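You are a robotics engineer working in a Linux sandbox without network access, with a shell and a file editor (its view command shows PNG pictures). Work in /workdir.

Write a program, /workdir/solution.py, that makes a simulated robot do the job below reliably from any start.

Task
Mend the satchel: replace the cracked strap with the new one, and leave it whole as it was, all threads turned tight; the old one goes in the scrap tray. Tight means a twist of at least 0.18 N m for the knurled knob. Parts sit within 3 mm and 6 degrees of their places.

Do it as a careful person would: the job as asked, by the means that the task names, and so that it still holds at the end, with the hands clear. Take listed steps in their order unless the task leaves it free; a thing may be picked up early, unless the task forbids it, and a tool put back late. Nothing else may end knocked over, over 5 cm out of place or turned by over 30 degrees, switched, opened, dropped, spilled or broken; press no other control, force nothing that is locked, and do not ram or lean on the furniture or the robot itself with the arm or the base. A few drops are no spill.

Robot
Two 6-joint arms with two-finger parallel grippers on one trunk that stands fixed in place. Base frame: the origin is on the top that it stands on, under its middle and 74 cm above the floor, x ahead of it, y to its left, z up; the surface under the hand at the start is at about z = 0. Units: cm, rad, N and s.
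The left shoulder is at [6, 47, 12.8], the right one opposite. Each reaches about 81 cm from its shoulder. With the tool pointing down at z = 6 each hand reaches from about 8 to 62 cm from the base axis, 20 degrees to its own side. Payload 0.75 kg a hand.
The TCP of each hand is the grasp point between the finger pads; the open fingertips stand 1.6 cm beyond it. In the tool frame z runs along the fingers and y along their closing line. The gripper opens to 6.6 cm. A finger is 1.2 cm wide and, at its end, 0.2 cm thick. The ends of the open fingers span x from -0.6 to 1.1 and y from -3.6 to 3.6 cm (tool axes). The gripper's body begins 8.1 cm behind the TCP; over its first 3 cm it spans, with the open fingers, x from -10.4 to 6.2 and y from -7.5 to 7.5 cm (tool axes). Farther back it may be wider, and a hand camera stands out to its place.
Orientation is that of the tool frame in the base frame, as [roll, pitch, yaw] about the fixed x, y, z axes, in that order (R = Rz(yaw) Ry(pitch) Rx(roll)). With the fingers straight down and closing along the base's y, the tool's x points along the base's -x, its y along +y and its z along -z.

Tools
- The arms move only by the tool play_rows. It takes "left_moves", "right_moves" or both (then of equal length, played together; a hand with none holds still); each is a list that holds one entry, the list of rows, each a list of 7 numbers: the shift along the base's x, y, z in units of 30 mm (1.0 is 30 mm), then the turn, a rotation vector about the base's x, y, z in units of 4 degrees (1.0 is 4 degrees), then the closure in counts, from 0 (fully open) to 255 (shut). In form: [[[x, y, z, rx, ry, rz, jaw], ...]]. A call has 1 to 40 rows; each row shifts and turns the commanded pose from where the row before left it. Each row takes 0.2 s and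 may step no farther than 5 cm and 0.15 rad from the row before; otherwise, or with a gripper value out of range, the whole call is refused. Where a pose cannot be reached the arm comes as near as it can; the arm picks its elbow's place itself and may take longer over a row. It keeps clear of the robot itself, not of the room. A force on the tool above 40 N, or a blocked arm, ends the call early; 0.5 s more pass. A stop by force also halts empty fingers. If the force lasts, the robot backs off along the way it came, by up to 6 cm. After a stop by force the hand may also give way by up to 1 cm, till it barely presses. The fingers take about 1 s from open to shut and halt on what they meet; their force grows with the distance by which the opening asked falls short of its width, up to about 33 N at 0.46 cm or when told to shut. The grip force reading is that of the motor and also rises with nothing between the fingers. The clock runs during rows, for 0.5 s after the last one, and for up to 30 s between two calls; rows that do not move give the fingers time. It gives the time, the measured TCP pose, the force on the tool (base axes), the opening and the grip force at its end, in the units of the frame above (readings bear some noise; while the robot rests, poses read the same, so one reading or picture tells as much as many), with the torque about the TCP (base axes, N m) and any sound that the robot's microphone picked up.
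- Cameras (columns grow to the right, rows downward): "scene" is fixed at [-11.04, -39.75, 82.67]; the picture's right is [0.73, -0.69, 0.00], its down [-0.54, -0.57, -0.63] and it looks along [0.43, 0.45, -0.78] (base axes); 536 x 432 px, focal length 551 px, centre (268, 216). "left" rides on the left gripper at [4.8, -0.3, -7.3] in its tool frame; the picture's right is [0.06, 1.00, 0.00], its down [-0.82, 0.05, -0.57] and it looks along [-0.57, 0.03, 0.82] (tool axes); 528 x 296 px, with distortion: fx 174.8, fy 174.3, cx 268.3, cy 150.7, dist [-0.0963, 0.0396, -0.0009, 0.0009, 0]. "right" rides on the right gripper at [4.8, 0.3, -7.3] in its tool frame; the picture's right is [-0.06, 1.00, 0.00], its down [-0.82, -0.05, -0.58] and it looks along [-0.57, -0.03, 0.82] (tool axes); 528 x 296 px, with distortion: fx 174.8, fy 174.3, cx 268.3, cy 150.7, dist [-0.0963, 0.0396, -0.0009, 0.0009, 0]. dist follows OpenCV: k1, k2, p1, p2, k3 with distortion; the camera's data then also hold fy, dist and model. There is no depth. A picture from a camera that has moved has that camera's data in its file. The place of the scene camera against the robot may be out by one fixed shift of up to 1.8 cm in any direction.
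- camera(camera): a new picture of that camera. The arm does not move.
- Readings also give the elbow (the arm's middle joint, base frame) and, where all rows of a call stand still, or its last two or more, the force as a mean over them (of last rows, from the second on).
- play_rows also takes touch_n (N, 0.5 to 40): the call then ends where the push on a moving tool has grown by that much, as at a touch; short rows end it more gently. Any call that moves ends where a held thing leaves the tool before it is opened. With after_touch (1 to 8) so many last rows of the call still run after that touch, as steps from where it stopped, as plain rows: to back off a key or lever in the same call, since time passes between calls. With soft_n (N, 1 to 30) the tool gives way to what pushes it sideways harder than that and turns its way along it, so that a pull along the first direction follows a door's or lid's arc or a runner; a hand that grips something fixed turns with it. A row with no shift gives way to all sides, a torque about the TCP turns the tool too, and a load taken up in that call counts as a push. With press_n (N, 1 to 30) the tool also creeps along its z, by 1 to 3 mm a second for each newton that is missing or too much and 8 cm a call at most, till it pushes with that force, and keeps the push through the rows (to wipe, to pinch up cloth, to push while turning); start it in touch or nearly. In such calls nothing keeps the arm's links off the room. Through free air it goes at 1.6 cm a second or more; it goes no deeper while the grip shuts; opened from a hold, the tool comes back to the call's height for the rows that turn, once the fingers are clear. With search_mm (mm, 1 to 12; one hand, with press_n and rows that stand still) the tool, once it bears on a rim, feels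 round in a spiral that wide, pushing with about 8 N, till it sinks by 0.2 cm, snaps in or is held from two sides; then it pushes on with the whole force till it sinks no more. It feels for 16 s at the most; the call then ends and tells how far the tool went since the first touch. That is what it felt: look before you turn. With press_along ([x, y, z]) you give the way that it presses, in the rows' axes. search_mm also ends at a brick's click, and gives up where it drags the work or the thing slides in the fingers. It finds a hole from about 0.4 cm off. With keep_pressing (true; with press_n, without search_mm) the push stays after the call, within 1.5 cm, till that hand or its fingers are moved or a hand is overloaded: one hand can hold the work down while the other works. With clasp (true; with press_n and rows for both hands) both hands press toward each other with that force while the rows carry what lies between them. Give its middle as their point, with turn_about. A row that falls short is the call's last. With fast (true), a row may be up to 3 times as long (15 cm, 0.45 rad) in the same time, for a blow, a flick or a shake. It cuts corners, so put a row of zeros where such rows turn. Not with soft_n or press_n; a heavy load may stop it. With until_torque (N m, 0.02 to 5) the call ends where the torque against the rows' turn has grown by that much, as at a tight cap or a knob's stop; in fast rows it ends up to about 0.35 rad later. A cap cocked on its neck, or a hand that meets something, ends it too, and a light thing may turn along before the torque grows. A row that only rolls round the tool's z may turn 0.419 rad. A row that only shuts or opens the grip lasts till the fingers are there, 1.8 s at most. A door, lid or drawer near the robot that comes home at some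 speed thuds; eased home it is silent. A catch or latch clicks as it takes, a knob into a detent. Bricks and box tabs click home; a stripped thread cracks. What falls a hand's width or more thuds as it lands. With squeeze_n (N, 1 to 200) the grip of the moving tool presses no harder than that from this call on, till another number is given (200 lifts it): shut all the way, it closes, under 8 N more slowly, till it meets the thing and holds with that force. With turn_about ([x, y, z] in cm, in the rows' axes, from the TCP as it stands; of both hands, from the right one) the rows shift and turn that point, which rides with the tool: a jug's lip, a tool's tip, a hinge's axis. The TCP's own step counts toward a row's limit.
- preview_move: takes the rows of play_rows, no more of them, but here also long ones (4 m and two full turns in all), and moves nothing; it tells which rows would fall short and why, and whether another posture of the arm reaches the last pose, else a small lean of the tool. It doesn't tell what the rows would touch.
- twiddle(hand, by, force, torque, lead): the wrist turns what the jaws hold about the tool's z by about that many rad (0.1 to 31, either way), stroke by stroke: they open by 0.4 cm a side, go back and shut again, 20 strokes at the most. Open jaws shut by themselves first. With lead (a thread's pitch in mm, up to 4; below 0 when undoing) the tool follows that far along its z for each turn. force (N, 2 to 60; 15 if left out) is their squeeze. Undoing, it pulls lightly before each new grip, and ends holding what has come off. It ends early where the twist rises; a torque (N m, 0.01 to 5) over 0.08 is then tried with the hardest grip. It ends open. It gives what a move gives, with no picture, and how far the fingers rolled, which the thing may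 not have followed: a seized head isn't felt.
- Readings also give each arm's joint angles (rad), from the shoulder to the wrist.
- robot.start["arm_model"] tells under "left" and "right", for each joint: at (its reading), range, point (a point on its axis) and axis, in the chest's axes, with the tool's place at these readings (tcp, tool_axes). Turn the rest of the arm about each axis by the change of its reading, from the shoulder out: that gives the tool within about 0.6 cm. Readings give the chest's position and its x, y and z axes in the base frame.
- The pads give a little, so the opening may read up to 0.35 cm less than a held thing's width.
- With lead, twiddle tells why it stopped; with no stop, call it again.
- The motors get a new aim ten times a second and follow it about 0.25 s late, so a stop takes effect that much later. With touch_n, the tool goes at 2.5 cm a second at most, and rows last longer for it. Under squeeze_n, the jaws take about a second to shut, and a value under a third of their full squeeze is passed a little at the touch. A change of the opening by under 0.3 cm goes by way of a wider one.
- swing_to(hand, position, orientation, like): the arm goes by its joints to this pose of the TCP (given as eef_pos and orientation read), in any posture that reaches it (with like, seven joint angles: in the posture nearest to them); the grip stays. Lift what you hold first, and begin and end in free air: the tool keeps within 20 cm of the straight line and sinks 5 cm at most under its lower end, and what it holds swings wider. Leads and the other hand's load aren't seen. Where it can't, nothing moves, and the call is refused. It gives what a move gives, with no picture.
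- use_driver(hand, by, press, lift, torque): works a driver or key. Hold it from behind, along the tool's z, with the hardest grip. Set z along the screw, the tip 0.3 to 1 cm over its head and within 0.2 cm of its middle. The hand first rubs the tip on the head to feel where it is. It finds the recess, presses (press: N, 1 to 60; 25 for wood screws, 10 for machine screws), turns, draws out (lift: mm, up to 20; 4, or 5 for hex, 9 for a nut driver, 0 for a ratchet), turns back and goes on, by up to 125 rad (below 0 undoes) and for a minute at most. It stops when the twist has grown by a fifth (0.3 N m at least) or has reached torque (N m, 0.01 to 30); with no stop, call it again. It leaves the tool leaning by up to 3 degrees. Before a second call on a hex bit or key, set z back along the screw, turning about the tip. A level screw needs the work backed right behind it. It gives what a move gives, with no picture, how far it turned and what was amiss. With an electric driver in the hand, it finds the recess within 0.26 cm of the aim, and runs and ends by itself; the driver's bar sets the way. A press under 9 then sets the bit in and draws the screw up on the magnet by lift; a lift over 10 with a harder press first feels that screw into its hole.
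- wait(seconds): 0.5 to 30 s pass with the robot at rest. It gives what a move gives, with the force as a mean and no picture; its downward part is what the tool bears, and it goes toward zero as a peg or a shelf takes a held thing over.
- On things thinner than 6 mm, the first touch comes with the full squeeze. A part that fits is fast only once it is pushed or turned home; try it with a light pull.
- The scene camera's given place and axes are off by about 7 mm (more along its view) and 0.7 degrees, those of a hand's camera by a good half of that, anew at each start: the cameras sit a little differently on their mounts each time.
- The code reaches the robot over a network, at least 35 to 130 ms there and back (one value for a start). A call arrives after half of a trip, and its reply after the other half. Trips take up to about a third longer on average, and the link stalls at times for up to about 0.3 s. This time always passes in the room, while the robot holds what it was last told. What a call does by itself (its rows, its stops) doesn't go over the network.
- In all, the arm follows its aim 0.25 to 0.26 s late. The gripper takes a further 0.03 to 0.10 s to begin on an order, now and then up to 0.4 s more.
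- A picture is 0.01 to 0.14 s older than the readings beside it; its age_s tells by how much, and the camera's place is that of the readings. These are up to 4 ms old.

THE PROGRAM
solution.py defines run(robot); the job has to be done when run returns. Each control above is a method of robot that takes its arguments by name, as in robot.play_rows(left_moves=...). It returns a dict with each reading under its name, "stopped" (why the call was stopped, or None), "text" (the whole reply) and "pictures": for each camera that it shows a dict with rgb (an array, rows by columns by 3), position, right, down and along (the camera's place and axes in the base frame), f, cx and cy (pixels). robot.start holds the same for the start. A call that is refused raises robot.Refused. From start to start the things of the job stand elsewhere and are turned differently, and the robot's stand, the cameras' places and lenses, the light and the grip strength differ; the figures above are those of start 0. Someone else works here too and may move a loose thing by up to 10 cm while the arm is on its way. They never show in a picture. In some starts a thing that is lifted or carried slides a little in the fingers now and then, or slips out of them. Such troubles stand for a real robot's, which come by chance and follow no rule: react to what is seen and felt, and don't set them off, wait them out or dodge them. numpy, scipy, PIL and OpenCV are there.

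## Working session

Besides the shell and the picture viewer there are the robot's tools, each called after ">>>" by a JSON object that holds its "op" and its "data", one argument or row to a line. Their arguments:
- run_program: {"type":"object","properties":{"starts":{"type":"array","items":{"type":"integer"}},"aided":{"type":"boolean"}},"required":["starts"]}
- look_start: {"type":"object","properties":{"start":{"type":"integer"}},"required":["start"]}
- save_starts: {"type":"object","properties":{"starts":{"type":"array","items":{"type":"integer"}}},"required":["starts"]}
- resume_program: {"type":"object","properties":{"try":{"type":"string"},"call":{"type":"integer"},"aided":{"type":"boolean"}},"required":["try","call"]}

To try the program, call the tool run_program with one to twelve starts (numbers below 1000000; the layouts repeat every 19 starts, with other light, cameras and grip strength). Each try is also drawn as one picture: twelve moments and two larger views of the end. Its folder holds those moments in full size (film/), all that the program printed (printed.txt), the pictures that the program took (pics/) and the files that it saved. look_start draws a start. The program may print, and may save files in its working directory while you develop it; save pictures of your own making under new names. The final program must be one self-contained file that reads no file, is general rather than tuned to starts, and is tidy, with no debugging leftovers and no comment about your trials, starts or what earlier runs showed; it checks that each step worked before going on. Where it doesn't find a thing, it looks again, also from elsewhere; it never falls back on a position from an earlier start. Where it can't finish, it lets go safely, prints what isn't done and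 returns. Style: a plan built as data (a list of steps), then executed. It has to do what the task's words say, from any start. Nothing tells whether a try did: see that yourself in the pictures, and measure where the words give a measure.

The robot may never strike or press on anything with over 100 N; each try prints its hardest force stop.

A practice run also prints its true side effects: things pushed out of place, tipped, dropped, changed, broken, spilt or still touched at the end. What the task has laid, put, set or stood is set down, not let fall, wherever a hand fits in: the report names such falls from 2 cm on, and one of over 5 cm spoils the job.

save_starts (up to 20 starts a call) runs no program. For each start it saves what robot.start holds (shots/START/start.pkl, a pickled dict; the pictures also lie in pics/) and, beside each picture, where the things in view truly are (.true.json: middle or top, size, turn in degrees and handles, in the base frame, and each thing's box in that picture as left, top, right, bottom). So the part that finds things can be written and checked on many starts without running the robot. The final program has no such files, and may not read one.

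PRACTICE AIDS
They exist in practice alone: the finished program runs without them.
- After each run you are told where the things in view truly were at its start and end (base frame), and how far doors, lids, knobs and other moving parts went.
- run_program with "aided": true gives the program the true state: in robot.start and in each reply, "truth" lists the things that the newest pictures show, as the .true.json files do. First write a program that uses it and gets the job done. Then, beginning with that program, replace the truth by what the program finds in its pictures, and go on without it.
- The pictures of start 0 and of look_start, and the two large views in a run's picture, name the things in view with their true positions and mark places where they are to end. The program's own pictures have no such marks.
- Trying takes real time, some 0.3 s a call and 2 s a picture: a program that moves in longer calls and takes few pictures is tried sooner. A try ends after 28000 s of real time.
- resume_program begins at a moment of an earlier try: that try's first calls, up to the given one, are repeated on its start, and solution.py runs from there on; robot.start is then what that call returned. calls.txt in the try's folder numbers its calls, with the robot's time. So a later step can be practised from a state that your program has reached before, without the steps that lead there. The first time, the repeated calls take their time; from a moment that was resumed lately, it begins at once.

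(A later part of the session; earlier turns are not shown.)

>>> {"op": "run_program", "data": {
  "starts": [200,201,202,203,204,205,206,207,208,209,210,211],
  "aided": false
}}

```text
start 200: the program ran to its end; ended at 729 s after 501 calls; force stops 0; side effects: none; picture: runs/040_start200/film.png
truly, at the start (base frame, cm): leather satchel middle [23.6, -4.6, 3.6], turned -72.0 degrees; new strap middle [22.6, -38.0, 0.6], turned 65.0 degrees; knurled knob middle [20.7, -5.5, 7.2], turned -72.0 degrees; cracked strap middle [18.2, -6.3, 6.6], turned -72.0 degrees; scrap tray top [21.0, 23.5, 0.4], turned -124.0 degrees; leaflet middle [53.8, 6.2, 13.3], turned -90.0 degrees; scrap tray middle [21.0, 23.5, 1.3], turned -124.0 degrees; strap rest middle [17.1, -30.2, 0.9], turned -72.0 degrees
truly, at the end (base frame, cm): leather satchel middle [23.3, -5.1, 3.6], turned -72.0 degrees; new strap middle [17.9, -6.8, 6.6], turned -72.0 degrees; knurled knob middle [20.4, -6.0, 7.2], turned -97.0 degrees; cracked strap middle [21.2, 23.1, 1.0], turned -124.0 degrees; scrap tray top [21.0, 23.5, 0.4], turned -124.0 degrees; scrap tray middle [21.0, 23.5, 1.3], turned -124.0 degrees; strap rest middle [17.1, -30.2, 0.9], turned -72.0 degrees; leaflet middle [53.8, 6.2, 13.3], turned -90.0 degrees; leaflet middle [29.9, 65.5, 13.3], turned -90.0 degrees
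The satchel is mended.

start 201: the program ran to its end; ended at 765 s after 522 calls; force stops 0; side effects: none; picture: runs/040_start201/film.png
truly, at the start (base frame, cm): leather satchel middle [22.7, -1.9, 3.6], turned -93.0 degrees; new strap middle [28.7, -34.8, 1.0], turned -151.0 degrees; knurled knob middle [19.7, -1.8, 7.2], turned -93.0 degrees; cracked strap middle [17.0, -1.7, 6.6], turned -93.0 degrees; scrap tray top [21.4, 28.0, 0.4], turned -102.0 degrees; leaflet middle [51.7, 10.9, 13.3], turned -90.0 degrees; strap rest middle [25.4, -26.2, 0.9], turned -83.0 degrees; scrap tray middle [21.4, 28.0, 1.3], turned -102.0 degrees
truly, at the end (base frame, cm): leather satchel middle [22.4, -2.7, 3.6], turned -92.0 degrees; new strap middle [16.7, -2.4, 6.6], turned -92.0 degrees; knurled knob middle [19.4, -2.6, 7.2], turned -141.0 degrees; cracked strap middle [21.7, 27.7, 1.0], turned -102.0 degrees; scrap tray top [21.4, 28.0, 0.4], turned -102.0 degrees; strap rest middle [25.4, -26.2, 0.9], turned -83.0 degrees; scrap tray middle [21.4, 28.0, 1.3], turned -102.0 degrees; leaflet middle [51.7, 10.9, 13.3], turned -90.0 degrees; leaflet middle [29.9, 70.5, 13.3], turned -90.0 degrees
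The satchel is mended.

start 202: the program ran to its end; ended at 899 s after 582 calls; force stops 0; side effects: none; picture: runs/040_start202/film.png
truly, at the start (base frame, cm): leather satchel middle [22.7, -0.7, 3.6], turned -115.0 degrees; new strap middle [19.9, -33.9, 1.1], turned 128.0 degrees; knurled knob middle [20.0, 0.6, 7.2], turned -115.0 degrees; cracked strap middle [17.6, 1.7, 6.6], turned -115.0 degrees; scrap tray top [38.1, 27.1, 0.4], turned -62.0 degrees; strap rest middle [23.8, -26.2, 0.9], turned -114.0 degrees; scrap tray middle [38.1, 27.1, 1.3], turned -62.0 degrees; leaflet middle [55.9, -9.0, 13.3], turned -82.0 degrees
truly, at the end (base frame, cm): leather satchel middle [22.4, -1.1, 3.6], turned -114.0 degrees; new strap middle [17.2, 1.2, 6.6], turned -114.0 degrees; knurled knob middle [19.7, 0.1, 7.2], turned 166.0 degrees; cracked strap middle [38.2, 27.0, 1.0], turned -62.0 degrees; scrap tray top [38.1, 27.1, 0.4], turned -62.0 degrees; scrap tray middle [38.1, 27.1, 1.3], turned -62.0 degrees; strap rest middle [23.8, -26.2, 0.9], turned -114.0 degrees; leaflet middle [55.9, -9.0, 13.3], turned -82.0 degrees; leaflet middle [34.9, 70.5, 13.3], turned -90.0 degrees
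The satchel is mended.

start 203: the program ran to its end; ended at 760 s after 511 calls; force stops 0; side effects: none; picture: runs/040_start203/film.png
truly, at the start (base frame, cm): leather satchel middle [26.5, 1.6, 3.6], turned -71.0 degrees; new strap middle [32.4, -28.2, 1.0], turned 158.0 degrees; knurled knob middle [23.7, 0.6, 7.2], turned -71.0 degrees; cracked strap middle [21.2, -0.3, 6.6], turned -71.0 degrees; scrap tray top [32.3, 27.8, 0.4], turned -67.0 degrees; scrap tray middle [32.3, 27.8, 1.3], turned -67.0 degrees; strap rest middle [23.4, -24.3, 0.9], turned -100.0 degrees; leaflet middle [63.0, -3.9, 13.3], turned -90.0 degrees
truly, at the end (base frame, cm): leather satchel middle [26.1, 0.8, 3.6], turned -71.0 degrees; new strap middle [20.7, -1.0, 6.6], turned -71.0 degrees; knurled knob middle [23.2, -0.2, 7.2], turned -104.0 degrees; cracked strap middle [32.5, 27.8, 1.0], turned -67.0 degrees; scrap tray top [32.3, 27.8, 0.4], turned -67.0 degrees; scrap tray middle [32.3, 27.8, 1.3], turned -67.0 degrees; strap rest middle [23.4, -24.3, 0.9], turned -100.0 degrees; leaflet middle [63.0, -3.9, 13.3], turned -90.0 degrees; leaflet middle [39.9, 70.5, 13.3], turned -90.0 degrees
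The satchel is mended.

start 204: the program ran to its end; ended at 805 s after 547 calls; force stops 1, the hardest at 40 N; side effects: none; picture: runs/040_start204/film.png
truly, at the start (base frame, cm): leather satchel middle [24.2, -0.8, 3.6], turned -75.0 degrees; new strap middle [36.5, -32.4, 0.6], turned -76.0 degrees; knurled knob middle [21.3, -1.6, 7.2], turned -75.0 degrees; cracked strap middle [18.8, -2.3, 6.6], turned -75.0 degrees; scrap tray top [43.4, 27.5, 0.4], turned -75.0 degrees; strap rest middle [38.2, -25.5, 0.9], turned -85.0 degrees; scrap tray middle [43.4, 27.5, 1.3], turned -75.0 degrees; leaflet middle [60.7, -5.4, 13.3], turned -84.0 degrees
truly, at the end (base frame, cm): leather satchel middle [24.1, 0.3, 3.6], turned -76.0 degrees; new strap middle [18.6, -1.0, 6.6], turned -76.0 degrees; knurled knob middle [21.2, -0.5, 7.2], turned -118.0 degrees; cracked strap middle [43.4, 27.4, 1.0], turned -74.0 degrees; scrap tray top [43.4, 27.5, 0.4], turned -75.0 degrees; strap rest middle [38.2, -25.5, 0.9], turned -85.0 degrees; scrap tray middle [43.4, 27.5, 1.3], turned -75.0 degrees; leaflet middle [60.7, -5.4, 13.3], turned -84.0 degrees; leaflet middle [39.9, 70.5, 13.3], turned -90.0 degrees
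Could not bring the new strap to the satchel: stopped in row 15 (right hand): the held thing left the tool; the commanded pose is now the measured one.
Could not bring the new strap to the satchel: the load has slipped out of the fingers.
Could not pick up the new strap: stopped in row 3 (right hand): the force on the tool passed its limit at 40 N (the readings are from after the stop); the commanded pose is now the measured one.
The satchel is mended.

start 205: the program ran to its end; ended at 782 s after 525 calls; force stops 0; side effects: none; picture: runs/040_start205/film.png
truly, at the start (base frame, cm): leather satchel middle [28.1, 0.5, 3.6], turned -63.0 degrees; new strap middle [30.6, -30.9, 0.6], turned 81.0 degrees; knurled knob middle [25.4, -0.8, 7.2], turned -63.0 degrees; cracked strap middle [23.1, -2.0, 6.6], turned -63.0 degrees; scrap tray top [38.0, 27.4, 0.4], turned -95.0 degrees; scrap tray middle [38.0, 27.4, 1.3], turned -95.0 degrees; strap rest middle [36.0, -23.0, 0.9], turned -90.0 degrees; leaflet middle [59.4, -2.6, 13.3], turned -82.0 degrees
truly, at the end (base frame, cm): leather satchel middle [27.7, -0.3, 3.6], turned -63.0 degrees; new strap middle [22.6, -2.8, 6.6], turned -63.0 degrees; knurled knob middle [25.0, -1.7, 7.2], turned -91.0 degrees; cracked strap middle [38.2, 27.3, 1.0], turned -95.0 degrees; scrap tray top [38.0, 27.4, 0.4], turned -95.0 degrees; scrap tray middle [38.0, 27.4, 1.3], turned -95.0 degrees; strap rest middle [36.0, -23.0, 0.9], turned -90.0 degrees; leaflet middle [59.4, -2.6, 13.3], turned -82.0 degrees; leaflet middle [39.9, 70.5, 13.3], turned -90.0 degrees
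The satchel is mended.

start 206: the program ran to its end; ended at 806 s after 533 calls; force stops 0; side effects: none; picture: runs/040_start206/film.png
truly, at the start (base frame, cm): leather satchel middle [25.0, -1.4, 3.6], turned -91.0 degrees; new strap middle [26.9, -24.9, 1.4], turned 113.0 degrees; knurled knob middle [22.0, -1.4, 7.2], turned -91.0 degrees; cracked strap middle [19.4, -1.3, 6.6], turned -91.0 degrees; scrap tray top [16.7, 22.5, 0.4], turned -97.0 degrees; strap rest middle [21.9, -21.0, 0.9], turned -90.0 degrees; leaflet middle [53.5, 1.2, 13.3], turned -89.0 degrees; scrap tray middle [16.7, 22.5, 1.3], turned -97.0 degrees
truly, at the end (base frame, cm): leather satchel middle [24.5, -2.5, 3.6], turned -91.0 degrees; new strap middle [18.8, -2.4, 6.6], turned -91.0 degrees; knurled knob middle [21.5, -2.5, 7.2], turned -141.0 degrees; cracked strap middle [16.7, 22.1, 1.0], turned -96.0 degrees; scrap tray top [16.7, 22.5, 0.4], turned -97.0 degrees; strap rest middle [21.9, -21.0, 0.9], turned -90.0 degrees; scrap tray middle [16.7, 22.5, 1.3], turned -97.0 degrees; leaflet middle [53.5, 1.2, 13.3], turned -89.0 degrees; leaflet middle [29.9, 70.5, 13.3], turned -90.0 degrees
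The satchel is mended.

start 207: the program ran to its end; ended at 1114 s after 760 calls; force stops 0; side effects: none; picture: runs/040_start207/film.png
truly, at the start (base frame, cm): leather satchel middle [32.9, -8.2, 3.6], turned -86.0 degrees; new strap middle [39.2, -36.5, 1.1], turned -82.0 degrees; knurled knob middle [29.9, -8.4, 7.2], turned -86.0 degrees; cracked strap middle [27.3, -8.6, 6.6], turned -86.0 degrees; scrap tray top [35.2, 14.5, 0.4], turned -96.0 degrees; scrap tray middle [35.2, 14.5, 1.3], turned -96.0 degrees; strap rest middle [44.6, -30.2, 0.9], turned -80.0 degrees; leaflet middle [61.2, -0.8, 13.3], turned -84.0 degrees
truly, at the end (base frame, cm): leather satchel middle [32.9, -9.3, 3.6], turned -85.0 degrees; new strap middle [27.2, -9.8, 6.6], turned -85.0 degrees; knurled knob middle [29.9, -9.5, 7.2], turned -37.0 degrees; cracked strap middle [35.5, 14.3, 1.0], turned -96.0 degrees; scrap tray top [35.2, 14.5, 0.4], turned -96.0 degrees; strap rest middle [44.6, -30.2, 0.9], turned -79.0 degrees; scrap tray middle [35.2, 14.5, 1.3], turned -96.0 degrees; leaflet middle [39.9, 60.5, 13.3], turned -90.0 degrees; type holder middle [16.0, 60.5, 1.2], turned -90.0 degrees; leaflet middle [61.2, -0.8, 13.3], turned -84.0 degrees
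Could not set the knob aside: stopped in row 35 (right hand): the held thing left the tool; the commanded pose is now the measured one.
Could not unscrew the knob: stopped in row 5 (right hand): the held thing left the tool; the commanded pose is now the measured one.
Could not unscrew the knob: stopped in row 6 (right hand): the held thing left the tool; the commanded pose is now the measured one.
Could not start the knob on its thread: stopped in row 4 (right hand): the held thing left the tool; the commanded pose is now the measured one.
Could not pick up the knob: the load has slipped out of the fingers.
Could not pick up the knob: the fingers shut at 0.0 cm, not at 2.5 cm.
Could not pick up the knob: the fingers shut at 0.0 cm, not at 2.5 cm.
The satchel is mended.

start 208: the program ran to its end; ended at 762 s after 514 calls; force stops 0; side effects: none; picture: runs/040_start208/film.png
truly, at the start (base frame, cm): leather satchel middle [35.8, -0.4, 3.6], turned -103.0 degrees; new strap middle [32.5, -32.2, 1.2], turned 137.0 degrees; knurled knob middle [32.9, 0.3, 7.2], turned -103.0 degrees; cracked strap middle [30.3, 0.9, 6.6], turned -103.0 degrees; scrap tray top [47.0, 25.8, 0.4], turned -89.0 degrees; strap rest middle [31.7, -26.6, 0.9], turned -56.0 degrees; scrap tray middle [47.0, 25.8, 1.3], turned -89.0 degrees; leaflet middle [62.7, -3.9, 13.3], turned -92.0 degrees
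truly, at the end (base frame, cm): leather satchel middle [34.9, -1.7, 3.6], turned -102.0 degrees; new strap middle [29.4, -0.6, 6.6], turned -102.0 degrees; knurled knob middle [32.0, -1.1, 7.2], turned -165.0 degrees; cracked strap middle [47.1, 25.8, 1.0], turned -89.0 degrees; scrap tray top [47.0, 25.8, 0.4], turned -89.0 degrees; strap rest middle [31.7, -26.6, 0.9], turned -56.0 degrees; scrap tray middle [47.0, 25.8, 1.3], turned -89.0 degrees; leaflet middle [62.7, -3.9, 13.3], turned -92.0 degrees; leaflet middle [39.9, 70.5, 13.3], turned -90.0 degrees
The satchel is mended.

start 209: the program ran to its end; ended at 788 s after 526 calls; force stops 0; side effects: none; picture: runs/040_start209/film.png
truly, at the start (base frame, cm): leather satchel middle [35.8, -0.3, 3.6], turned -89.0 degrees; new strap middle [19.0, -7.1, 0.6], turned -171.0 degrees; knurled knob middle [32.8, -0.3, 7.2], turned -89.0 degrees; cracked strap middle [30.2, -0.4, 6.6], turned -89.0 degrees; scrap tray top [29.6, 22.6, 0.4], turned -107.0 degrees; scrap tray middle [29.6, 22.6, 1.3], turned -107.0 degrees; strap rest middle [31.0, -28.0, 0.9], turned -90.0 degrees; leaflet middle [59.7, -7.9, 13.3], turned -90.0 degrees
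truly, at the end (base frame, cm): leather satchel middle [35.1, -1.2, 3.6], turned -89.0 degrees; new strap middle [29.4, -1.3, 6.6], turned -89.0 degrees; knurled knob middle [32.1, -1.2, 7.2], turned -140.0 degrees; cracked strap middle [29.8, 22.3, 1.0], turned -107.0 degrees; scrap tray top [29.6, 22.6, 0.4], turned -107.0 degrees; strap rest middle [31.0, -28.0, 0.9], turned -90.0 degrees; scrap tray middle [29.6, 22.6, 1.3], turned -107.0 degrees; leaflet middle [59.7, -7.9, 13.3], turned -90.0 degrees; leaflet middle [34.9, 65.5, 13.3], turned -90.0 degrees
The satchel is mended.

start 210: the program ran to its end; ended at 746 s after 501 calls; force stops 0; side effects: none; picture: runs/040_start210/film.png
truly, at the start (base frame, cm): leather satchel middle [23.0, -5.1, 3.6], turned -104.0 degrees; new strap middle [26.7, -38.7, 0.6], turned -115.0 degrees; knurled knob middle [20.1, -4.4, 7.2], turned -104.0 degrees; cracked strap middle [17.5, -3.8, 6.6], turned -104.0 degrees; scrap tray top [21.9, 21.8, 0.4], turned -75.0 degrees; leaflet middle [53.0, 0.8, 13.3], turned -90.0 degrees; strap rest middle [24.8, -31.0, 0.9], turned -108.0 degrees; scrap tray middle [21.9, 21.8, 1.3], turned -75.0 degrees
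truly, at the end (base frame, cm): leather satchel middle [22.7, -5.5, 3.6], turned -104.0 degrees; new strap middle [17.3, -4.2, 6.6], turned -104.0 degrees; knurled knob middle [19.8, -4.8, 7.2], turned -177.0 degrees; cracked strap middle [22.0, 21.5, 1.0], turned -75.0 degrees; scrap tray top [21.9, 21.8, 0.4], turned -75.0 degrees; strap rest middle [24.8, -30.9, 0.9], turned -108.0 degrees; scrap tray middle [21.9, 21.8, 1.3], turned -75.0 degrees; leaflet middle [29.9, 65.5, 13.3], turned -90.0 degrees; leaflet middle [53.0, 0.8, 13.3], turned -90.0 degrees
The satchel is mended.

start 211: the program ran to its end; ended at 793 s after 527 calls; force stops 0; side effects: none; picture: runs/040_start211/film.png
truly, at the start (base frame, cm): leather satchel middle [27.3, 1.1, 3.6], turned -72.0 degrees; new strap middle [29.6, -24.7, 1.1], turned 144.0 degrees; knurled knob middle [24.5, 0.1, 7.2], turned -72.0 degrees; cracked strap middle [22.0, -0.6, 6.6], turned -72.0 degrees; scrap tray top [24.3, 28.1, 0.4], turned -76.0 degrees; scrap tray middle [24.3, 28.1, 1.3], turned -76.0 degrees; leaflet middle [54.9, 6.4, 13.3], turned -89.0 degrees; strap rest middle [19.9, -22.7, 0.9], turned -99.0 degrees
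truly, at the end (base frame, cm): leather satchel middle [26.6, 0.0, 3.6], turned -71.0 degrees; new strap middle [21.3, -1.9, 6.6], turned -71.0 degrees; knurled knob middle [23.8, -1.0, 7.2], turned -112.0 degrees; cracked strap middle [24.3, 27.8, 1.0], turned -76.0 degrees; scrap tray top [24.3, 28.1, 0.4], turned -76.0 degrees; scrap tray middle [24.3, 28.1, 1.3], turned -76.0 degrees; strap rest middle [19.9, -22.7, 0.9], turned -99.0 degrees; leaflet middle [54.9, 6.4, 13.3], turned -89.0 degrees; leaflet middle [29.9, 70.5, 13.3], turned -90.0 degrees
The satchel is mended.
```

```bash
cd /workdir; sed -n 420,800p solution.py
```

```text
        axes = np.array([f[:3, :3] @ a for f, a in zip(frames, self.axes)])
        pivots = np.array([carry(f, p) for f, p in zip(frames, self.pivots)])
        return np.hstack([np.cross(axes, tcp - pivots), axes]).T

    def inverse(self, target, q):
        """Joint angles near q for a pose, or None if it is out of reach."""
        for _ in range(40):
            miss = gap(target, self.forward(q))
            if np.abs(miss).max() < 1e-5:
                return q
            step = np.linalg.lstsq(self.jacobian(q), miss, rcond=1e-5)[0]
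            q = q + step * min(1, 0.3 / np.abs(step).max())
        return None

    def take(self, reply):
        """Keep the readings of a reply; the pose refines the rounded joint angles."""
        read = pose(reply[self.side + "_eef_pos"],
                    Rotation.from_euler("xyz", reply[self.side + "_orientation"]).as_matrix())
        self.readings = list(reply[self.side + "_joint angles"])
        angles = np.array(self.readings)[JOINTS]
        noise = np.r_[[0.015] * 3, [6e-4] * 3]
        both = np.vstack([self.jacobian(angles) / noise[:, None], np.eye(6) / 1e-3])
        miss = np.r_[gap(read, self.forward(angles)) / noise, np.zeros(6)]
        self.q = angles + np.linalg.lstsq(both, miss, rcond=None)[0]
        self.width = reply[self.side + "_grip_width"]
        self.force = np.array(reply[self.side + "_contact_force"])
        self.twist = -np.array(reply[self.side + "_wrist_torque"]) @ read[:3, 2]

    # kinematics, as they truly are

    def tool(self, q=None, state=None):
        state = self.state if state is None else state
        return moved(self.forward((self.q if q is None else q) + state[OFFSETS]), state[SLACK])

    def camera(self, state=None):
        state = self.state if state is None else state
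        return self.tool(state=state) @ self.mount @ nudge(state[MOUNT])

    def place(self, state=None):
        """Where the watched thing is."""
        return self.origin @ nudge((self.state if state is None else state)[THING])

    def at(self, u, v, z):
        """The tool's pose, fingers down, at a point of the watched thing."""
        return self.place() @ spot(u, v, z)

    def mine(self, point):
        """A point given for the left side, mirrored to this arm's side."""
        return np.multiply(point, [1, self.outward, 1])

    def angles_for(self, target, seed):
        """The joint readings near a seed at which the tool is truly at a pose, or None."""
        q = self.inverse(moved(target, -self.state[SLACK]), seed + self.state[OFFSETS])
        return None if q is None else q - self.state[OFFSETS]

    def posture(self, target):
        """Joint readings for a pose that keep the arm within its limits and off the wall, or None."""
        yaw = heading(target @ DOWN)
        q = self.angles_for(moved(target, np.r_[0, 0, 0, -yaw * Z]), np.r_[self.zero[0], BENT])
        if q is not None:
            q[5] -= self.clockwise * yaw
            q = self.angles_for(target, q)
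        if q is None:
            return None
        near = self.q[5] + wrap(q[5] - self.q[5])
        q[5] = np.clip(near if abs(near) < SPIN + 0.3 else wrap(near), -SPIN, SPIN)
        links = self.links(q)
        stretch = norm(carry(links[-1] @ self.home, -WRIST * Z) - self.pivots[1])
        behind = abs(carry(links[2], self.pivots[2])[1]) - abs(self.pivots[1][1])
        within = ((q > self.limits[:, 0] + 0.05) & (q < self.limits[:, 1] - 0.05)).all()
        return q if within and stretch < STRETCH and behind < ELBOW_ROOM else None

    def stretch(self, point):
        """How far the wrist is from the shoulder with the fingers straight down over a point."""
        return norm(point + WRIST * Z - self.pivots[1])

    def reach(self, target):
        """Joint readings for a pose, with the tool leaned about its TCP no more than it takes to get there."""
        about = np.cross(Z, target[:3, 3] - self.pivots[1])
        for lean in sorted(np.arange(-48, 49, 2) * DEG, key=abs):
            q = self.posture(moved(target, np.r_[0, 0, 0, lean * about / norm(about)]))
            if q is not None:
                return q
        raise Missing(f"the {self.side} arm cannot reach {np.round(target[:3, 3])}")

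    # learning from pictures

    def forget(self, part, mean, sd):
        self.state[part] = mean
        self.cov[part, :] = self.cov[:, part] = 0
        self.cov[part, part] = np.diag(np.square(sd))

    def watch(self, kind, place):
        self.kind, self.origin = kind, place
        self.forget(THING, 0, kind.sd)
        self.cov[OFFSETS, OFFSETS] += np.eye(6) * (0.1 * DEG) ** 2

    def doubt(self, shift=0.25, yaw=1.0):
        """Allow for the watched thing having slid."""
        self.cov[THING, THING] += np.diag(spread(shift, 0, 0, yaw) ** 2)

    def picture(self):
        view = View(self.robot.camera(camera=self.side)["pictures"][self.side])
        self.forget(SLACK, 0, SLACK_SD)
        view.pose = self.camera()
        return view

    def fit_mount(self, view):
        """Learn from the fingers' outline how the camera sits on the hand."""
        def place_of(v):
            return inv(self.mount @ nudge(v))

        def marks_of(view, place, reach):
            return view.finger_edges(place, self.width, reach)

        fits = [fit_model(view, place_of, marks_of, np.zeros(6), np.diag(MOUNT_SD ** 2), (30, 20, 12, 6, 3),
                          np.r_[0, 0, z, 0, 0, 0]) for z in (0, -0.9, 0.9)]
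        mount, cov, marks = max(fits, key=lambda fit: len(fit[2]))
        if len(marks) < 48:
            return False
        self.forget(MOUNT, mount, np.zeros(6))
        self.cov[MOUNT, MOUNT] = cov
        return True

    def fit(self, view, guesses=None):
        """Learn where the hand is against the watched thing, starting from the estimate or from fresh guesses."""
        def place_of(state):
            return inv(self.camera(state)) @ self.place(state)

        fits = []
        for guess in guesses or [None]:
            if guess is None:
                self.doubt(0.05, 0.1)
            else:
                self.origin = guess
                self.forget(THING, 0, self.kind.sd)
            for reaches in [(8, 5, 3, 3)] if guess is None else [(8, 5, 3, 3), (18, 12, 8, 5, 3, 3)]:
                fits.append((self.origin, *fit_model(view, place_of, self.kind.marks, self.state, self.cov, reaches)))
        origin, state, cov, marks = max(fits, key=lambda fit: len(fit[3]))
        if len(marks) < self.kind.enough:
            return False
        self.origin, self.state, self.cov = origin, state, cov
        view.pose = self.camera()
        return True

    def look(self, afresh=False):
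        """Take a picture and find the watched thing in it, where it was or, failing that, nearby."""
        view, kind, place = self.picture(), self.kind, self.place()
        if not afresh and self.fit(view):
            return view
        x, y, z = place[:3, 3]
        if self.fit(view, [place, *view.candidates(kind, [z], ((x - 7, x + 7), (y - 7, y + 7)))[:1]]):
            return view
        raise Missing(f"the {kind.name} is not where it was")

    def against(self):
        """Where the TCP is in the watched thing's frame."""
        return (inv(self.place()) @ self.tool())[:3, 3]

    # moves

    def play(self, aims, **options):
        """Send the command through a list of joint angles, one row each; what rounding leaves over is carried on."""
        for first in range(0, len(aims), 40):
            command, rows = self.command, []
            for aim in aims[first:first + 40]:
                step = np.round(gap(self.forward(aim), command) / ROW_GRAIN) * ROW_GRAIN
                command = moved(command, step)
                rows.append([*(step / ROW_UNITS).tolist(), self.jaw])
            reply = self.robot.play_rows(**{self.side + "_moves": [rows]}, **options)
            self.take(reply)
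            if reply["stopped"]:
                self.aim, self.command = self.q, self.forward(self.q)
                raise Trouble(reply["stopped"])
            self.aim, self.command = aim, command
            if self.held is not None and self.width < EMPTY:
                raise Trouble("the load has slipped out of the fingers")

    def anchor(self):
        """Name the commanded pose outright, in free air, so that it is known exactly."""
        self.aim, self.command = self.q, self.forward(self.q)
        angles = Rotation.from_matrix(self.command[:3, :3]).as_euler("xyz")
        self.take(self.robot.swing_to(hand=self.side, position=self.command[:3, 3].tolist(),
                                      orientation=angles.tolist(), like=self.readings))

    def lead(self, q, sense=0):
        """How far the command has to lead the joints, against the arm's weight and their friction."""
        lever = norm((carry(self.forward(q), -WRIST * Z) - self.pivots[1])[:2])
        return (np.array([0, -0.41 * lever, -9, 0, 0, 0]) + sense * np.array([5, 0.25 * lever, 8, 2, 2, 5])) * 1e-3

    def relax(self, press=0.0):
        """Bring the command to the middle of the friction, where the joints rest most firmly, or so far below it."""
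        down = np.linalg.solve(self.jacobian(self.q), np.r_[-press * Z, 0, 0, 0])
        self.play([self.q + self.lead(self.q) + down])

    def glide(self, target, pace=2.5):
        """Move the TCP in a straight line to a pose; the wrist turns the way that its joints allow."""
        way, here = self.reach(target) - self.q, self.tool()[:3, 3]
        shift = target[:3, 3] - here
        rows = int(np.ceil(max(norm(shift) / pace, np.abs(way).max() / 0.1, 1.5) * 1.6))
        path = [self.q] * 3
        for share in (1 - np.cos(np.pi * np.arange(1, rows + 1) / rows)) / 2:
            between = self.q + way * share
            q = self.angles_for(pose(here + shift * share, self.tool(between)[:3, :3]), between)
            path.append(between if q is None else np.r_[q[:5], np.clip(q[5], -SPIN, SPIN)])
        self.play([q + self.lead(q, np.clip((q - before) / 2e-3, -1, 1)) for before, q in zip(path, path[3:])])

    def travel(self, target):
        """Go to a pose by way of a height that clears all things on the table."""
        here = self.tool()
        if norm(gap(target, here)[:2]) > 4 or norm(gap(target, here)[3:]) > 0.3:
            for via in (here, target):
                if via[2, 3] < CLEAR - 0.5:
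                    self.glide(moved(via, (CLEAR - via[2, 3]) * Z))
        self.glide(target)

    def rise(self, height):
        """Go straight up by so much, gently at first; returns how far the tool came."""
        start = self.tool()
        self.glide(moved(start, height * Z), pace=max(height / 4, 0.25))
        return self.tool()[2, 3] - start[2, 3]

    def settle(self, target, within=0.05, towards=-Z):
        """Come to a pose finely: every joint arrives from the same side, so its friction repeats."""
        away = gap(target, self.tool())
        if norm(away[:2]) > 1.5:
            raise Missing(f"the {self.kind.name} has moved")
        if norm(away[3:]) > 4 * DEG:
            self.glide(target)
        goal = self.reach(target)
        sense = np.sign(np.linalg.solve(self.jacobian(goal), np.r_[towards, 0, 0, 0]) + 1e-3)
        if not np.array_equal(sense, self.sense):
            self.sense, self.bias = sense, np.zeros(6)
        run_up = 2 * (self.lead(goal, sense) - self.lead(goal)) + 0.008 * sense
        for attempt in range(7):
            aim = goal + self.lead(goal, sense) + self.bias
            self.play([aim - share * run_up for share in (1, 1, 0.45, 0.25, 0.1, 0, 0)])
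            miss = gap(self.tool(), self.tool(goal))
            self.bias = self.bias + (goal - self.q) * (0.9 if norm(miss[:3]) > 0.25 else 0.5)
            if norm(miss[:3] * [1, 1, 0.4]) < within * (1 + attempt / 5) and norm(miss[3:]) < 0.6 * DEG:
                break

    def sink(self, depth, towards=-Z):
        """Go on from a settled pose in short steps; returns whether the tool came to bear on something."""
        start, aim, q = self.tool(), self.aim, self.q
        for asked in np.linspace(0, depth, int(np.ceil(depth / 0.2)) + 1)[1:]:
            goal = self.angles_for(moved(start, towards * asked), q)
            if goal is None:
                raise Trouble(f"the {self.side} arm cannot reach down")
            self.play([(self.aim + aim + goal - q) / 2, aim + goal - q])
            lag = asked - gap(self.tool(), start)[:3] @ towards
            if lag > 0.55 or (lag > 0.1 and -self.force @ towards > 3.5):
                return True
        return False

    def roll(self, angle):
        """Turn the last joint alone; a positive angle is clockwise from above."""
        rows = int(np.ceil(abs(angle) / 0.148 + 1e-6))
        way = np.r_[np.zeros(5), angle * self.clockwise]
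        self.play([self.aim + way * (i + 1) / rows for i in range(rows)])

    def roll_to(self, angle):
        self.roll(angle - self.aim[5] * self.clockwise)

    def open(self, width=OPEN):
        self.jaw, self.held = int(round(255 * (1 - min(width / OPEN, 1)))), None
        self.play([self.aim])

    def grip(self, width, squeeze=FIRM):
        """Shut the fingers on a thing of a known width."""
        self.jaw = 255
        self.play([self.aim], squeeze_n=squeeze)
        if abs(self.width - width) > 0.35:
            raise Trouble(f"the fingers shut at {self.width} cm, not at {width} cm")

    def held_back(self):
        """Pull up a little; returns whether what is gripped stays where it is."""
        start = self.tool()
        for height in (0.45, 0.7, 1.0):
            self.glide(moved(start, height * Z), pace=0.25)
            if self.force[2] < -6:
                break
            if self.tool()[2, 3] > start[2, 3] + 0.3:
                return False
        self.relax()
        return True


# ---------------------------------------------------------------- the job

KNOB_WIDTH, STRAP_WIDTH = 2.5, 3.5                  # what the grip reads on them
KNOB_TIGHT, KNOB_FREE = 0.4, 1.04                   # its underside over the flap, screwed home and just off its thread
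KNOB_CARRIED = 2.0                                  # its underside over the flap, clear of the stud
ON_STUD = 0.7                                       # nearer to the stud's axis it can stand nowhere else
KNOB_GRIP = 1.68                                    # the TCP over the knob's underside
DEEPEST = 2.2                                       # the TCP over the flap with the fingertips just clear of a strap
STROKE = 2.95                                       # the wrist's travel to either side
LEAD = 0.1 * STROKE / np.pi                         # how far one stroke takes the knob
SNUG, TIGHT, ENOUGH = 0.1, 0.29, 0.22               # N m beyond the wrist's idle twist
KNOB_ASIDE, STRAP_ASIDE = np.array([[2.5, 5.5, 0], [2.5, 10, 0]])   # free spots on the flap's left half
OVER_STUD, OVER_KEEPER = np.array([[0, 0, 3], [-3.55, 0, 3]])       # where a hand has to get to
# Where the TCP grips a strap (along it, over its underside) and how high will do if the fingers land on something.
STRAP_GRIPS = [(-3.55, 1.8, 2.45), (-5.9, 1.62, 1.8), (-3.55, 1.8, 2.75)]
STRAP_PLAY = np.array([0.3, 0.1, 0.3, 2 * DEG, 4 * DEG, 2 * DEG])
TABLE = ((8, 52), (-46, 46))
PARKS = {"right": [spot(33, -31, 20), spot(28, -26, 16), spot(30, -12, 18, -45)],
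         "left": [spot(33, 31, 20), spot(28, 26, 16), spot(30, 12, 18, 45)]}
SATCHEL_VIEWS = {"right": [spot(22, -8, 22), spot(30, -14, 22), spot(30, -4, 24)],
                 "left": [spot(22, 8, 22), spot(30, 14, 22), spot(30, 4, 24)]}
TABLE_VIEWS = {"right": [spot(25, -28, 19), spot(30, -18, 20, -90), spot(22, -8, 22), spot(36, -30, 19),
                         spot(18, -22, 19, -45)],
               "left": [spot(24, 22, 21), spot(30, 10, 21, 90), spot(22, 6, 22), spot(36, 24, 22),
                        spot(30, 30, 22, -45)]}
KNOB_VIEWS = [(1.5, 5.5, 6), (-3, 0, 10), (-6, 8, 10), (2, 12, 10), (2, -4, 10), (-10, 0, 12)]


def set_down(arm, target):
    """Lower what is held until it rests, at about a pose of the tool, and let go."""
    arm.glide(moved(target, 1.0 * Z))
    if not arm.sink(3):
        raise Trouble("nothing bears the load")
    arm.relax()
    arm.open(arm.width + 1.2)
    arm.rise(3)


class Job:
    """The steps of the job, and what is known about its things."""

    def __init__(self, robot):
        self.arms = {side: Arm(robot, side) for side in PARKS}
        self.arm = self.satchel = self.tray = self.strap = self.mishap = None
        self.cracked, self.on_pegs = {}, True       # the cracked strap, as each hand's camera sees it
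        self.knob_height, self.idle_twists = KNOB_TIGHT, []

    def perform(self, step):
        self.use(step.side)
        step.action(self)
        self.mishap = None

    def use(self, side):
        """Work with one arm, the other out of its way; an arm with a load stays at work."""
        if self.arm:
            if side in (None, self.arm.side) or self.arm.held is not None:
                return
            self.park()
        self.arm = self.arms[side]
        self.arm.anchor()

    def side_for(self, point):
        """The present side if its arm reaches a point, and otherwise the nearer one."""
        if self.arm.stretch(point) < STRETCH:
            return self.arm.side
        return min(self.arms, key=lambda side: self.arms[side].stretch(point))

    def get_at(self, find, point):
        """Find a thing with an arm that reaches a given point of it."""
        find()
        side = self.side_for(carry(self.arm.place(), point))
        if side != self.arm.side:
            self.use(side)
            find()

    def park(self):
        self.arm.travel(PARKS[self.arm.side][0])

    def back_off(self):
        """After a trouble, let go of all but a load, and rise clear."""
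        arm = self.arm
        self.mishap = arm.tool()[:3, 3]
        if arm.width < EMPTY:
            arm.held = None
        elif arm.held is None and arm.jaw == 255:
            arm.open(arm.width + 1.2)
        arm.rise(max(CLEAR - arm.tool()[2, 3], 2))
        if arm.held is None:
            arm.open()
        arm.anchor()

    def give_up(self):
        """Put down what is carried, right where it is, and clear the hand."""
```

```bash
cd /workdir; sed -n 800,1180p solution.py
```

```text
        """Put down what is carried, right where it is, and clear the hand."""
        if self.arm.held is not None:
            self.arm.sink(CLEAR + 10)
            self.arm.open(self.arm.width + 1.2)
            self.arm.rise(3)
        self.park()

    # finding things

    def rests_there(self, place):
        """Whether a place's height is that of what lies under it, the satchel or the table."""
        u, v, z = carry(inv(self.satchel) @ place, STRAP_MIDDLE)
        inside = min(u + 9.2, 8.6 - u, 13.1 - abs(v))
        return inside > -2.5 if z > -FLAP_Z / 2 else inside < 2.5

    def find(self, kind, known, viewpoints, heights, looks):
        """Find a thing, where it was last seen or else from one viewpoint after another, and look ever closer."""
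        arm = self.arm

        def guesses():
            if known is not None:
                yield known
            for viewpoint in viewpoints:
                with suppress(Missing):
                    arm.travel(viewpoint)
                found = arm.picture().candidates(kind, heights, TABLE)
                yield from [place for place in found if len(heights) == 1 or self.rests_there(place)][:2]

        for guess in guesses():
            try:
                arm.watch(kind, guess)
                for i, look in enumerate(looks):
                    arm.travel(levelled(arm.place()) @ spot(*look))
                    arm.look(afresh=i < 2)
                return arm.place()
            except Missing:
                continue
        raise Missing(f"the {kind.name} is not to be found")

    def find_satchel(self):
        """Find the satchel; a hand that comes to it for the first time also learns the cracked strap's colour."""
        arm = self.arm
        looks = [(-2, 0, 11), (-2, 0, 6)] if arm.held is None else [(-2, 0, 7)]
        self.satchel = self.find(SATCHEL, self.satchel, SATCHEL_VIEWS[arm.side], [FLAP_Z], looks)
        if arm.side not in self.cracked:
            self.cracked[arm.side] = cracked_strap(arm.look(), arm.place())

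    def find_tray(self):
        self.tray = self.find(TRAY, self.tray, TABLE_VIEWS[self.arm.side], [-1], [(0, -0.5, 12.5, 90)])

    def find_strap(self, kind):
        """Find a loose strap; after a mishap, look first where that happened."""
        viewpoints = TABLE_VIEWS[self.arm.side]
        if self.mishap is not None:
            viewpoints = [spot(*self.mishap[:2], 19), self.satchel @ spot(-3, 0, 12), *viewpoints]
        self.strap = self.find(kind, self.strap, viewpoints, [0.5, FLAP_Z], [(-3, 0, 11.5), (-3.3, 0, 8)])

    def find_new_strap(self):
        self.find_strap(NEW_STRAP)

    def find_cracked_strap(self):
        if self.on_pegs:
            self.find_satchel()
        else:
            self.find_strap(self.cracked[self.arm.side])

    def knob_in(self, view, guess):
        """The knob near a guess, standing on the stud, the strap, the flap or the table; or None."""
        eye, satchel = view.pose[:3, 3], self.arm.place()
        for height in (KNOB_FREE, KNOB_TIGHT, 0, -FLAP_Z):
            share = (eye[2] - satchel[2, 3] - height - 0.7) / (eye[2] - guess[2, 3] - 0.7)
            place = pose(eye + share * (guess[:3, 3] + 0.7 * Z - eye) - 0.7 * Z, satchel[:3, :3])
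            u, v, _ = carry(inv(satchel), place[:3, 3])
            on_strap, on_flap = abs(v) < 1.9 and abs(u + 2.6) < 6.6, abs(v) < 13.3 and abs(u + 0.3) < 9.1
            if {KNOB_FREE: np.hypot(u, v) < ON_STUD, KNOB_TIGHT: on_strap, 0: on_flap}.get(height, not on_flap):
                knob = view.locate(KNOB, place, KNOB.sd)
                if knob is not None:
                    return knob
        return None

    def find_knob(self):
        arm = self.arm
        for look in KNOB_VIEWS:
            arm.travel(arm.at(*arm.mine(look)))
            view = arm.look()
            for guess in view.candidates(KNOB, [FLAP_Z, 0], TABLE)[:6]:
                knob = self.knob_in(view, guess)
                if knob is not None:
                    return knob
        raise Missing("the knob is not to be found")

    # the knob

    def ready_hand(self):
        for park in PARKS[self.arm.side]:
            self.arm.glide(park)
            if self.arm.fit_mount(self.arm.picture()):
                return
        raise Trouble("the camera does not show the fingers")

    def approach_stud(self):
        self.get_at(self.find_satchel, OVER_STUD)
        self.arm.open(4.0)
        self.arm.glide(self.arm.at(0, 0, 4.5))
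        self.arm.look()

    def grip_on_stud(self, height, wound, squeeze):
        """Look, come down round the knob on its stud, wind the wrist up and shut the fingers."""
        arm = self.arm
        arm.roll_to(arm.reach(arm.at(0, 0, height))[5] * arm.clockwise)
        arm.glide(arm.at(0, 0, height + 0.5))
        arm.doubt()
        arm.look()
        self.satchel = arm.place()
        arm.settle(arm.at(0, 0, height))
        arm.relax()
        arm.roll_to(wound)
        arm.grip(KNOB_WIDTH, squeeze)

    def unscrew_knob(self):
        """Turn the knob off stroke by stroke, till it comes up with a light pull."""
        if self.knob_height == KNOB_FREE:
            self.take_knob()
        if self.arm.held is not None:
            return
        self.approach_stud()
        arm = self.arm
        for _ in range(14):
            height = max(self.knob_height + KNOB_GRIP - LEAD, DEEPEST)
            self.grip_on_stud(height, STROKE, HARDEST if self.knob_height == KNOB_TIGHT else FIRM)
            arm.roll_to(-STROKE)
            self.knob_height = min(self.knob_height + LEAD, KNOB_FREE)
            if self.knob_height == KNOB_FREE and not arm.held_back():
                arm.held = inv(spot(0, 0, KNOB_GRIP))
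                return
            arm.open(4.0)
        raise Trouble("the knob does not come off")

    def take_knob(self):
        """Lift the knob unless it stands on its stud; a pinch from two sides centres it on the wrist's axis."""
        arm = self.arm
        if arm.held is not None:
            return
        self.find_satchel()
        knob = self.find_knob()
        if norm(gap(knob, arm.place())[:2]) < ON_STUD:
            return
        arm.open(4.2)
        arm.travel(knob @ spot(0, 0, 4.5))
        arm.glide(knob @ spot(0, 0, 3.6))
        knob = self.knob_in(arm.picture(), knob)
        if knob is None:
            raise Missing("the knob is not where it was")
        arm.settle(knob @ spot(0, 0, KNOB_GRIP + 0.8))
        arm.sink(0.8)
        arm.relax()
        arm.roll(-np.pi / 2)
        arm.grip(KNOB_WIDTH)
        arm.open(3.6)
        arm.roll(np.pi / 2)
        arm.grip(KNOB_WIDTH)
        arm.held = inv(spot(0, 0, arm.tool()[2, 3] - knob[2, 3]))
        arm.rise(1.2)

    def held_over(self, u, v, z):
        """The tool's pose that puts its load at a point of the watched thing."""
        return self.arm.place() @ pose((u, v, z)) @ inv(self.arm.held)

    def held_height(self):
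        return (inv(self.arm.place()) @ self.arm.tool() @ self.arm.held)[2, 3]

    def carry_knob(self, u, v):
        arm = self.arm
        arm.rise(max(KNOB_CARRIED - self.held_height(), 0.5))
        arm.glide(self.held_over(u, v, KNOB_CARRIED))
        arm.doubt()
        arm.look()

    def set_knob_aside(self):
        arm = self.arm
        aside = arm.mine(KNOB_ASIDE)
        self.carry_knob(0, 3 * arm.outward)
        arm.glide(self.held_over(*aside[:2], KNOB_CARRIED))
        set_down(arm, self.held_over(*aside))
        if norm(carry(inv(arm.place()), self.find_knob()[:3, 3]) - aside) > 2:
            raise Trouble("the knob is not where it was set down")

    def start_knob(self):
        """Seat the knob on its stud, turn it on a little and try it with a light pull."""
        arm = self.arm
        if arm.held is None:
            return
        self.carry_knob(0, 0)
        arm.settle(self.held_over(0, 0, 1.7), 0.04)
        arm.sink(1.7)
        arm.relax(press=0.2)
        arm.roll_to(STROKE)
        if not arm.held_back():
            self.set_knob_aside()
            raise Trouble("the knob has not taken on its thread")
        arm.open(4.0)

    def feel_twist(self, snug):
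        """Turn clockwise in short steps, and in finer ones once snug; returns the greatest twist that was held."""
        arm, idle = self.arm, self.idle_twists
        while not snug and arm.aim[5] * arm.clockwise < STROKE - 0.7:
            arm.roll(0.2)
            snug = len(idle) > 4 and arm.twist - np.median(idle) > SNUG
            idle.append(arm.twist)
        twists, greatest = [arm.twist], 0
        while snug and greatest < TIGHT and len(twists) < 13 and twists[-1] > max(twists) - 0.08:
            arm.roll(0.04)
            twists.append(arm.twist)
            greatest = max(greatest, np.mean(twists[-2:]) - np.median(idle))
        return greatest

    def tighten_knob(self):
        """Screw the knob home; the fingers hold better at some angles, so each grip on a snug knob takes another."""
        if norm(self.arm.against()) > 4:
            self.approach_stud()
        arm, twists = self.arm, [0]
        while twists[-1] < TIGHT and sum(twist > ENOUGH for twist in twists) < 3:
            if len(twists) > 14:
                raise Trouble("the knob does not come tight")
            self.grip_on_stud(DEEPEST + LEAD, 0.13 * sum(twist > SNUG for twist in twists) - STROKE, HARDEST)
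            twists.append(self.feel_twist(snug=twists[-1] > SNUG))
            arm.open(4.0)
        arm.rise(3)

    # the straps

    def pick_strap(self):
        """Grip the watched strap by its keeper or, where something stands in the fingers' way, by its leather."""
        arm = self.arm
        arm.open(4.4)
        for along, height, highest in STRAP_GRIPS:
            arm.glide(arm.at(along, 0, 4.6))
            arm.look()
            down = -arm.place()[:3, 2]
            arm.settle(arm.at(along, 0, 3.6), 0.08, down)
            arm.sink(arm.against()[2] - height, down)
            if arm.against()[2] < highest:
                arm.relax()
                arm.grip(STRAP_WIDTH)
                arm.held = inv(spot(*arm.against() * [1, 0, 1]))
                self.strap, self.on_pegs = None, False
                arm.rise(1.8)
                return
        raise Trouble("the fingers do not get down beside the strap")

    def take_strap(self, find):
        if self.arm.held is None:
            self.get_at(find, OVER_KEEPER)
            self.pick_strap()

    def lay_strap_aside(self, side):
        """Lay the held strap on the flap, on the half nearer to the arm that is to pick it up."""
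        aside = self.arms[side].mine(STRAP_ASIDE)
        for place in (4 * Z, aside + 4 * Z):
            self.arm.glide(self.held_over(*place))
        set_down(self.arm, self.held_over(*aside))
        self.strap = self.arm.place() @ pose(aside)

    def hand_over(self, find, goal):
        """If the held strap has to go where only the other arm reaches, pass it to that arm by way of the flap."""
        side = self.side_for(goal)
        if side == self.arm.side:
            return False
        self.find_satchel()
        self.lay_strap_aside(side)
        self.use(side)
        find()
        self.pick_strap()
        return True

    def take_cracked_strap(self):
        self.take_strap(self.find_cracked_strap)

    def bring_cracked_strap(self):
        self.hand_over(self.find_cracked_strap, self.tray[:3, 3] + 3 * Z)
        self.find_tray()

    def scrap_cracked_strap(self):
        arm, kind = self.arm, self.cracked[self.arm.side]
        goal = np.array([0, 0, TRAY_FLOOR]) - STRAP_MIDDLE
        for height in (7, 3.5):
            arm.glide(self.held_over(*goal + height * Z))
        set_down(arm, self.held_over(*goal))
        arm.glide(arm.at(-3, 0, 12))
        strap = arm.look().locate(kind, arm.place() @ pose(goal), kind.sd)
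        if strap is None or (np.abs(carry(inv(arm.place()) @ strap, STRAP_ENDS)) > [8.4, 5, 2]).any():
            raise Trouble("the cracked strap does not lie in the tray")

    def take_new_strap(self):
        self.take_strap(self.find_new_strap)

    def bring_new_strap(self):
        self.find_satchel()
        if self.hand_over(self.find_new_strap, carry(self.satchel, OVER_STUD)):
            self.find_satchel()

    def hover_strap(self, height):
        """Bring the new strap over its pegs and see how it sits in the fingers; returns whether it was seen."""
        arm = self.arm
        arm.glide(self.held_over(0, 0, height))
        place = arm.look().locate(NEW_STRAP, arm.tool() @ arm.held, STRAP_PLAY)
        if place is not None:
            arm.held = inv(arm.tool()) @ place
        return place is not None

    def fit_new_strap(self):
        """Lower the new strap over its pegs; if it will not go, lay it down for a fresh grip."""
        arm = self.arm
        for _ in range(4):
            if not all(self.hover_strap(height) for height in (2.6, 1.8)):
                break
            arm.settle(self.held_over(0, 0, 1.5), 0.04)
            arm.sink(2.2)
            if self.held_height() < 0.25:
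                arm.relax()
                arm.open(5.0)
                arm.rise(2.5)
                return self.check_strap()
            arm.rise(2.6 - self.held_height())
            arm.doubt()
        self.lay_strap_aside(arm.side)
        raise Trouble("the new strap does not go over its pegs")

    def check_strap(self):
        arm = self.arm
        arm.glide(arm.at(-3, 0, 5))
        arm.doubt()
        strap = arm.look().locate(NEW_STRAP, arm.place(), STRAP_PLAY)
        self.satchel = arm.place()
        if strap is None or np.abs(carry(inv(self.satchel) @ strap, STRAP_ENDS) - STRAP_ENDS).max() > 0.4:
            raise Trouble("the new strap does not lie in its place")


# A step without a side goes on with the arm at work. One that fails is tried again, from so many steps back.
Step = namedtuple("Step", "what action side back", defaults=[None, 0])
PLAN = [
    Step("ready the right hand", Job.ready_hand, side="right"),
    Step("ready the left hand", Job.ready_hand, side="left"),
    Step("find the scrap tray", Job.find_tray),
    Step("unscrew the knob", Job.unscrew_knob, side="right"),
    Step("set the knob aside", Job.set_knob_aside, back=1),
    Step("take off the cracked strap", Job.take_cracked_strap, side="left"),
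    Step("bring the cracked strap to the scrap tray", Job.bring_cracked_strap, back=1),
    Step("lay the cracked strap in the scrap tray", Job.scrap_cracked_strap, back=2),
    Step("pick up the new strap", Job.take_new_strap, side="right"),
    Step("bring the new strap to the satchel", Job.bring_new_strap, back=1),
    Step("fit the new strap", Job.fit_new_strap, back=2),
    Step("pick up the knob", Job.take_knob),
    Step("start the knob on its thread", Job.start_knob, back=1),
    Step("turn the knob tight", Job.tighten_knob, back=2),
    Step("check the new strap", Job.check_strap),
    Step("clear the hand", Job.park),
]
TRIES = 5


def run(robot):
    job, index, failures = Job(robot), 0, [0] * len(PLAN)
    while index < len(PLAN):
        step = PLAN[index]
        try:
            job.perform(step)
            index += 1
        except (Trouble, robot.Refused) as trouble:
            print(f"Could not {step.what}: {trouble}.")
            failures[index] += 1
            with suppress(Trouble, robot.Refused):
                job.back_off()
            if failures[index] == TRIES:
                with suppress(Trouble, robot.Refused):
                    job.give_up()
                print("Not done:", "; ".join(step.what for step in PLAN[index:]) + ".")
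                return
            index -= step.back
    print("The satchel is mended.")
```

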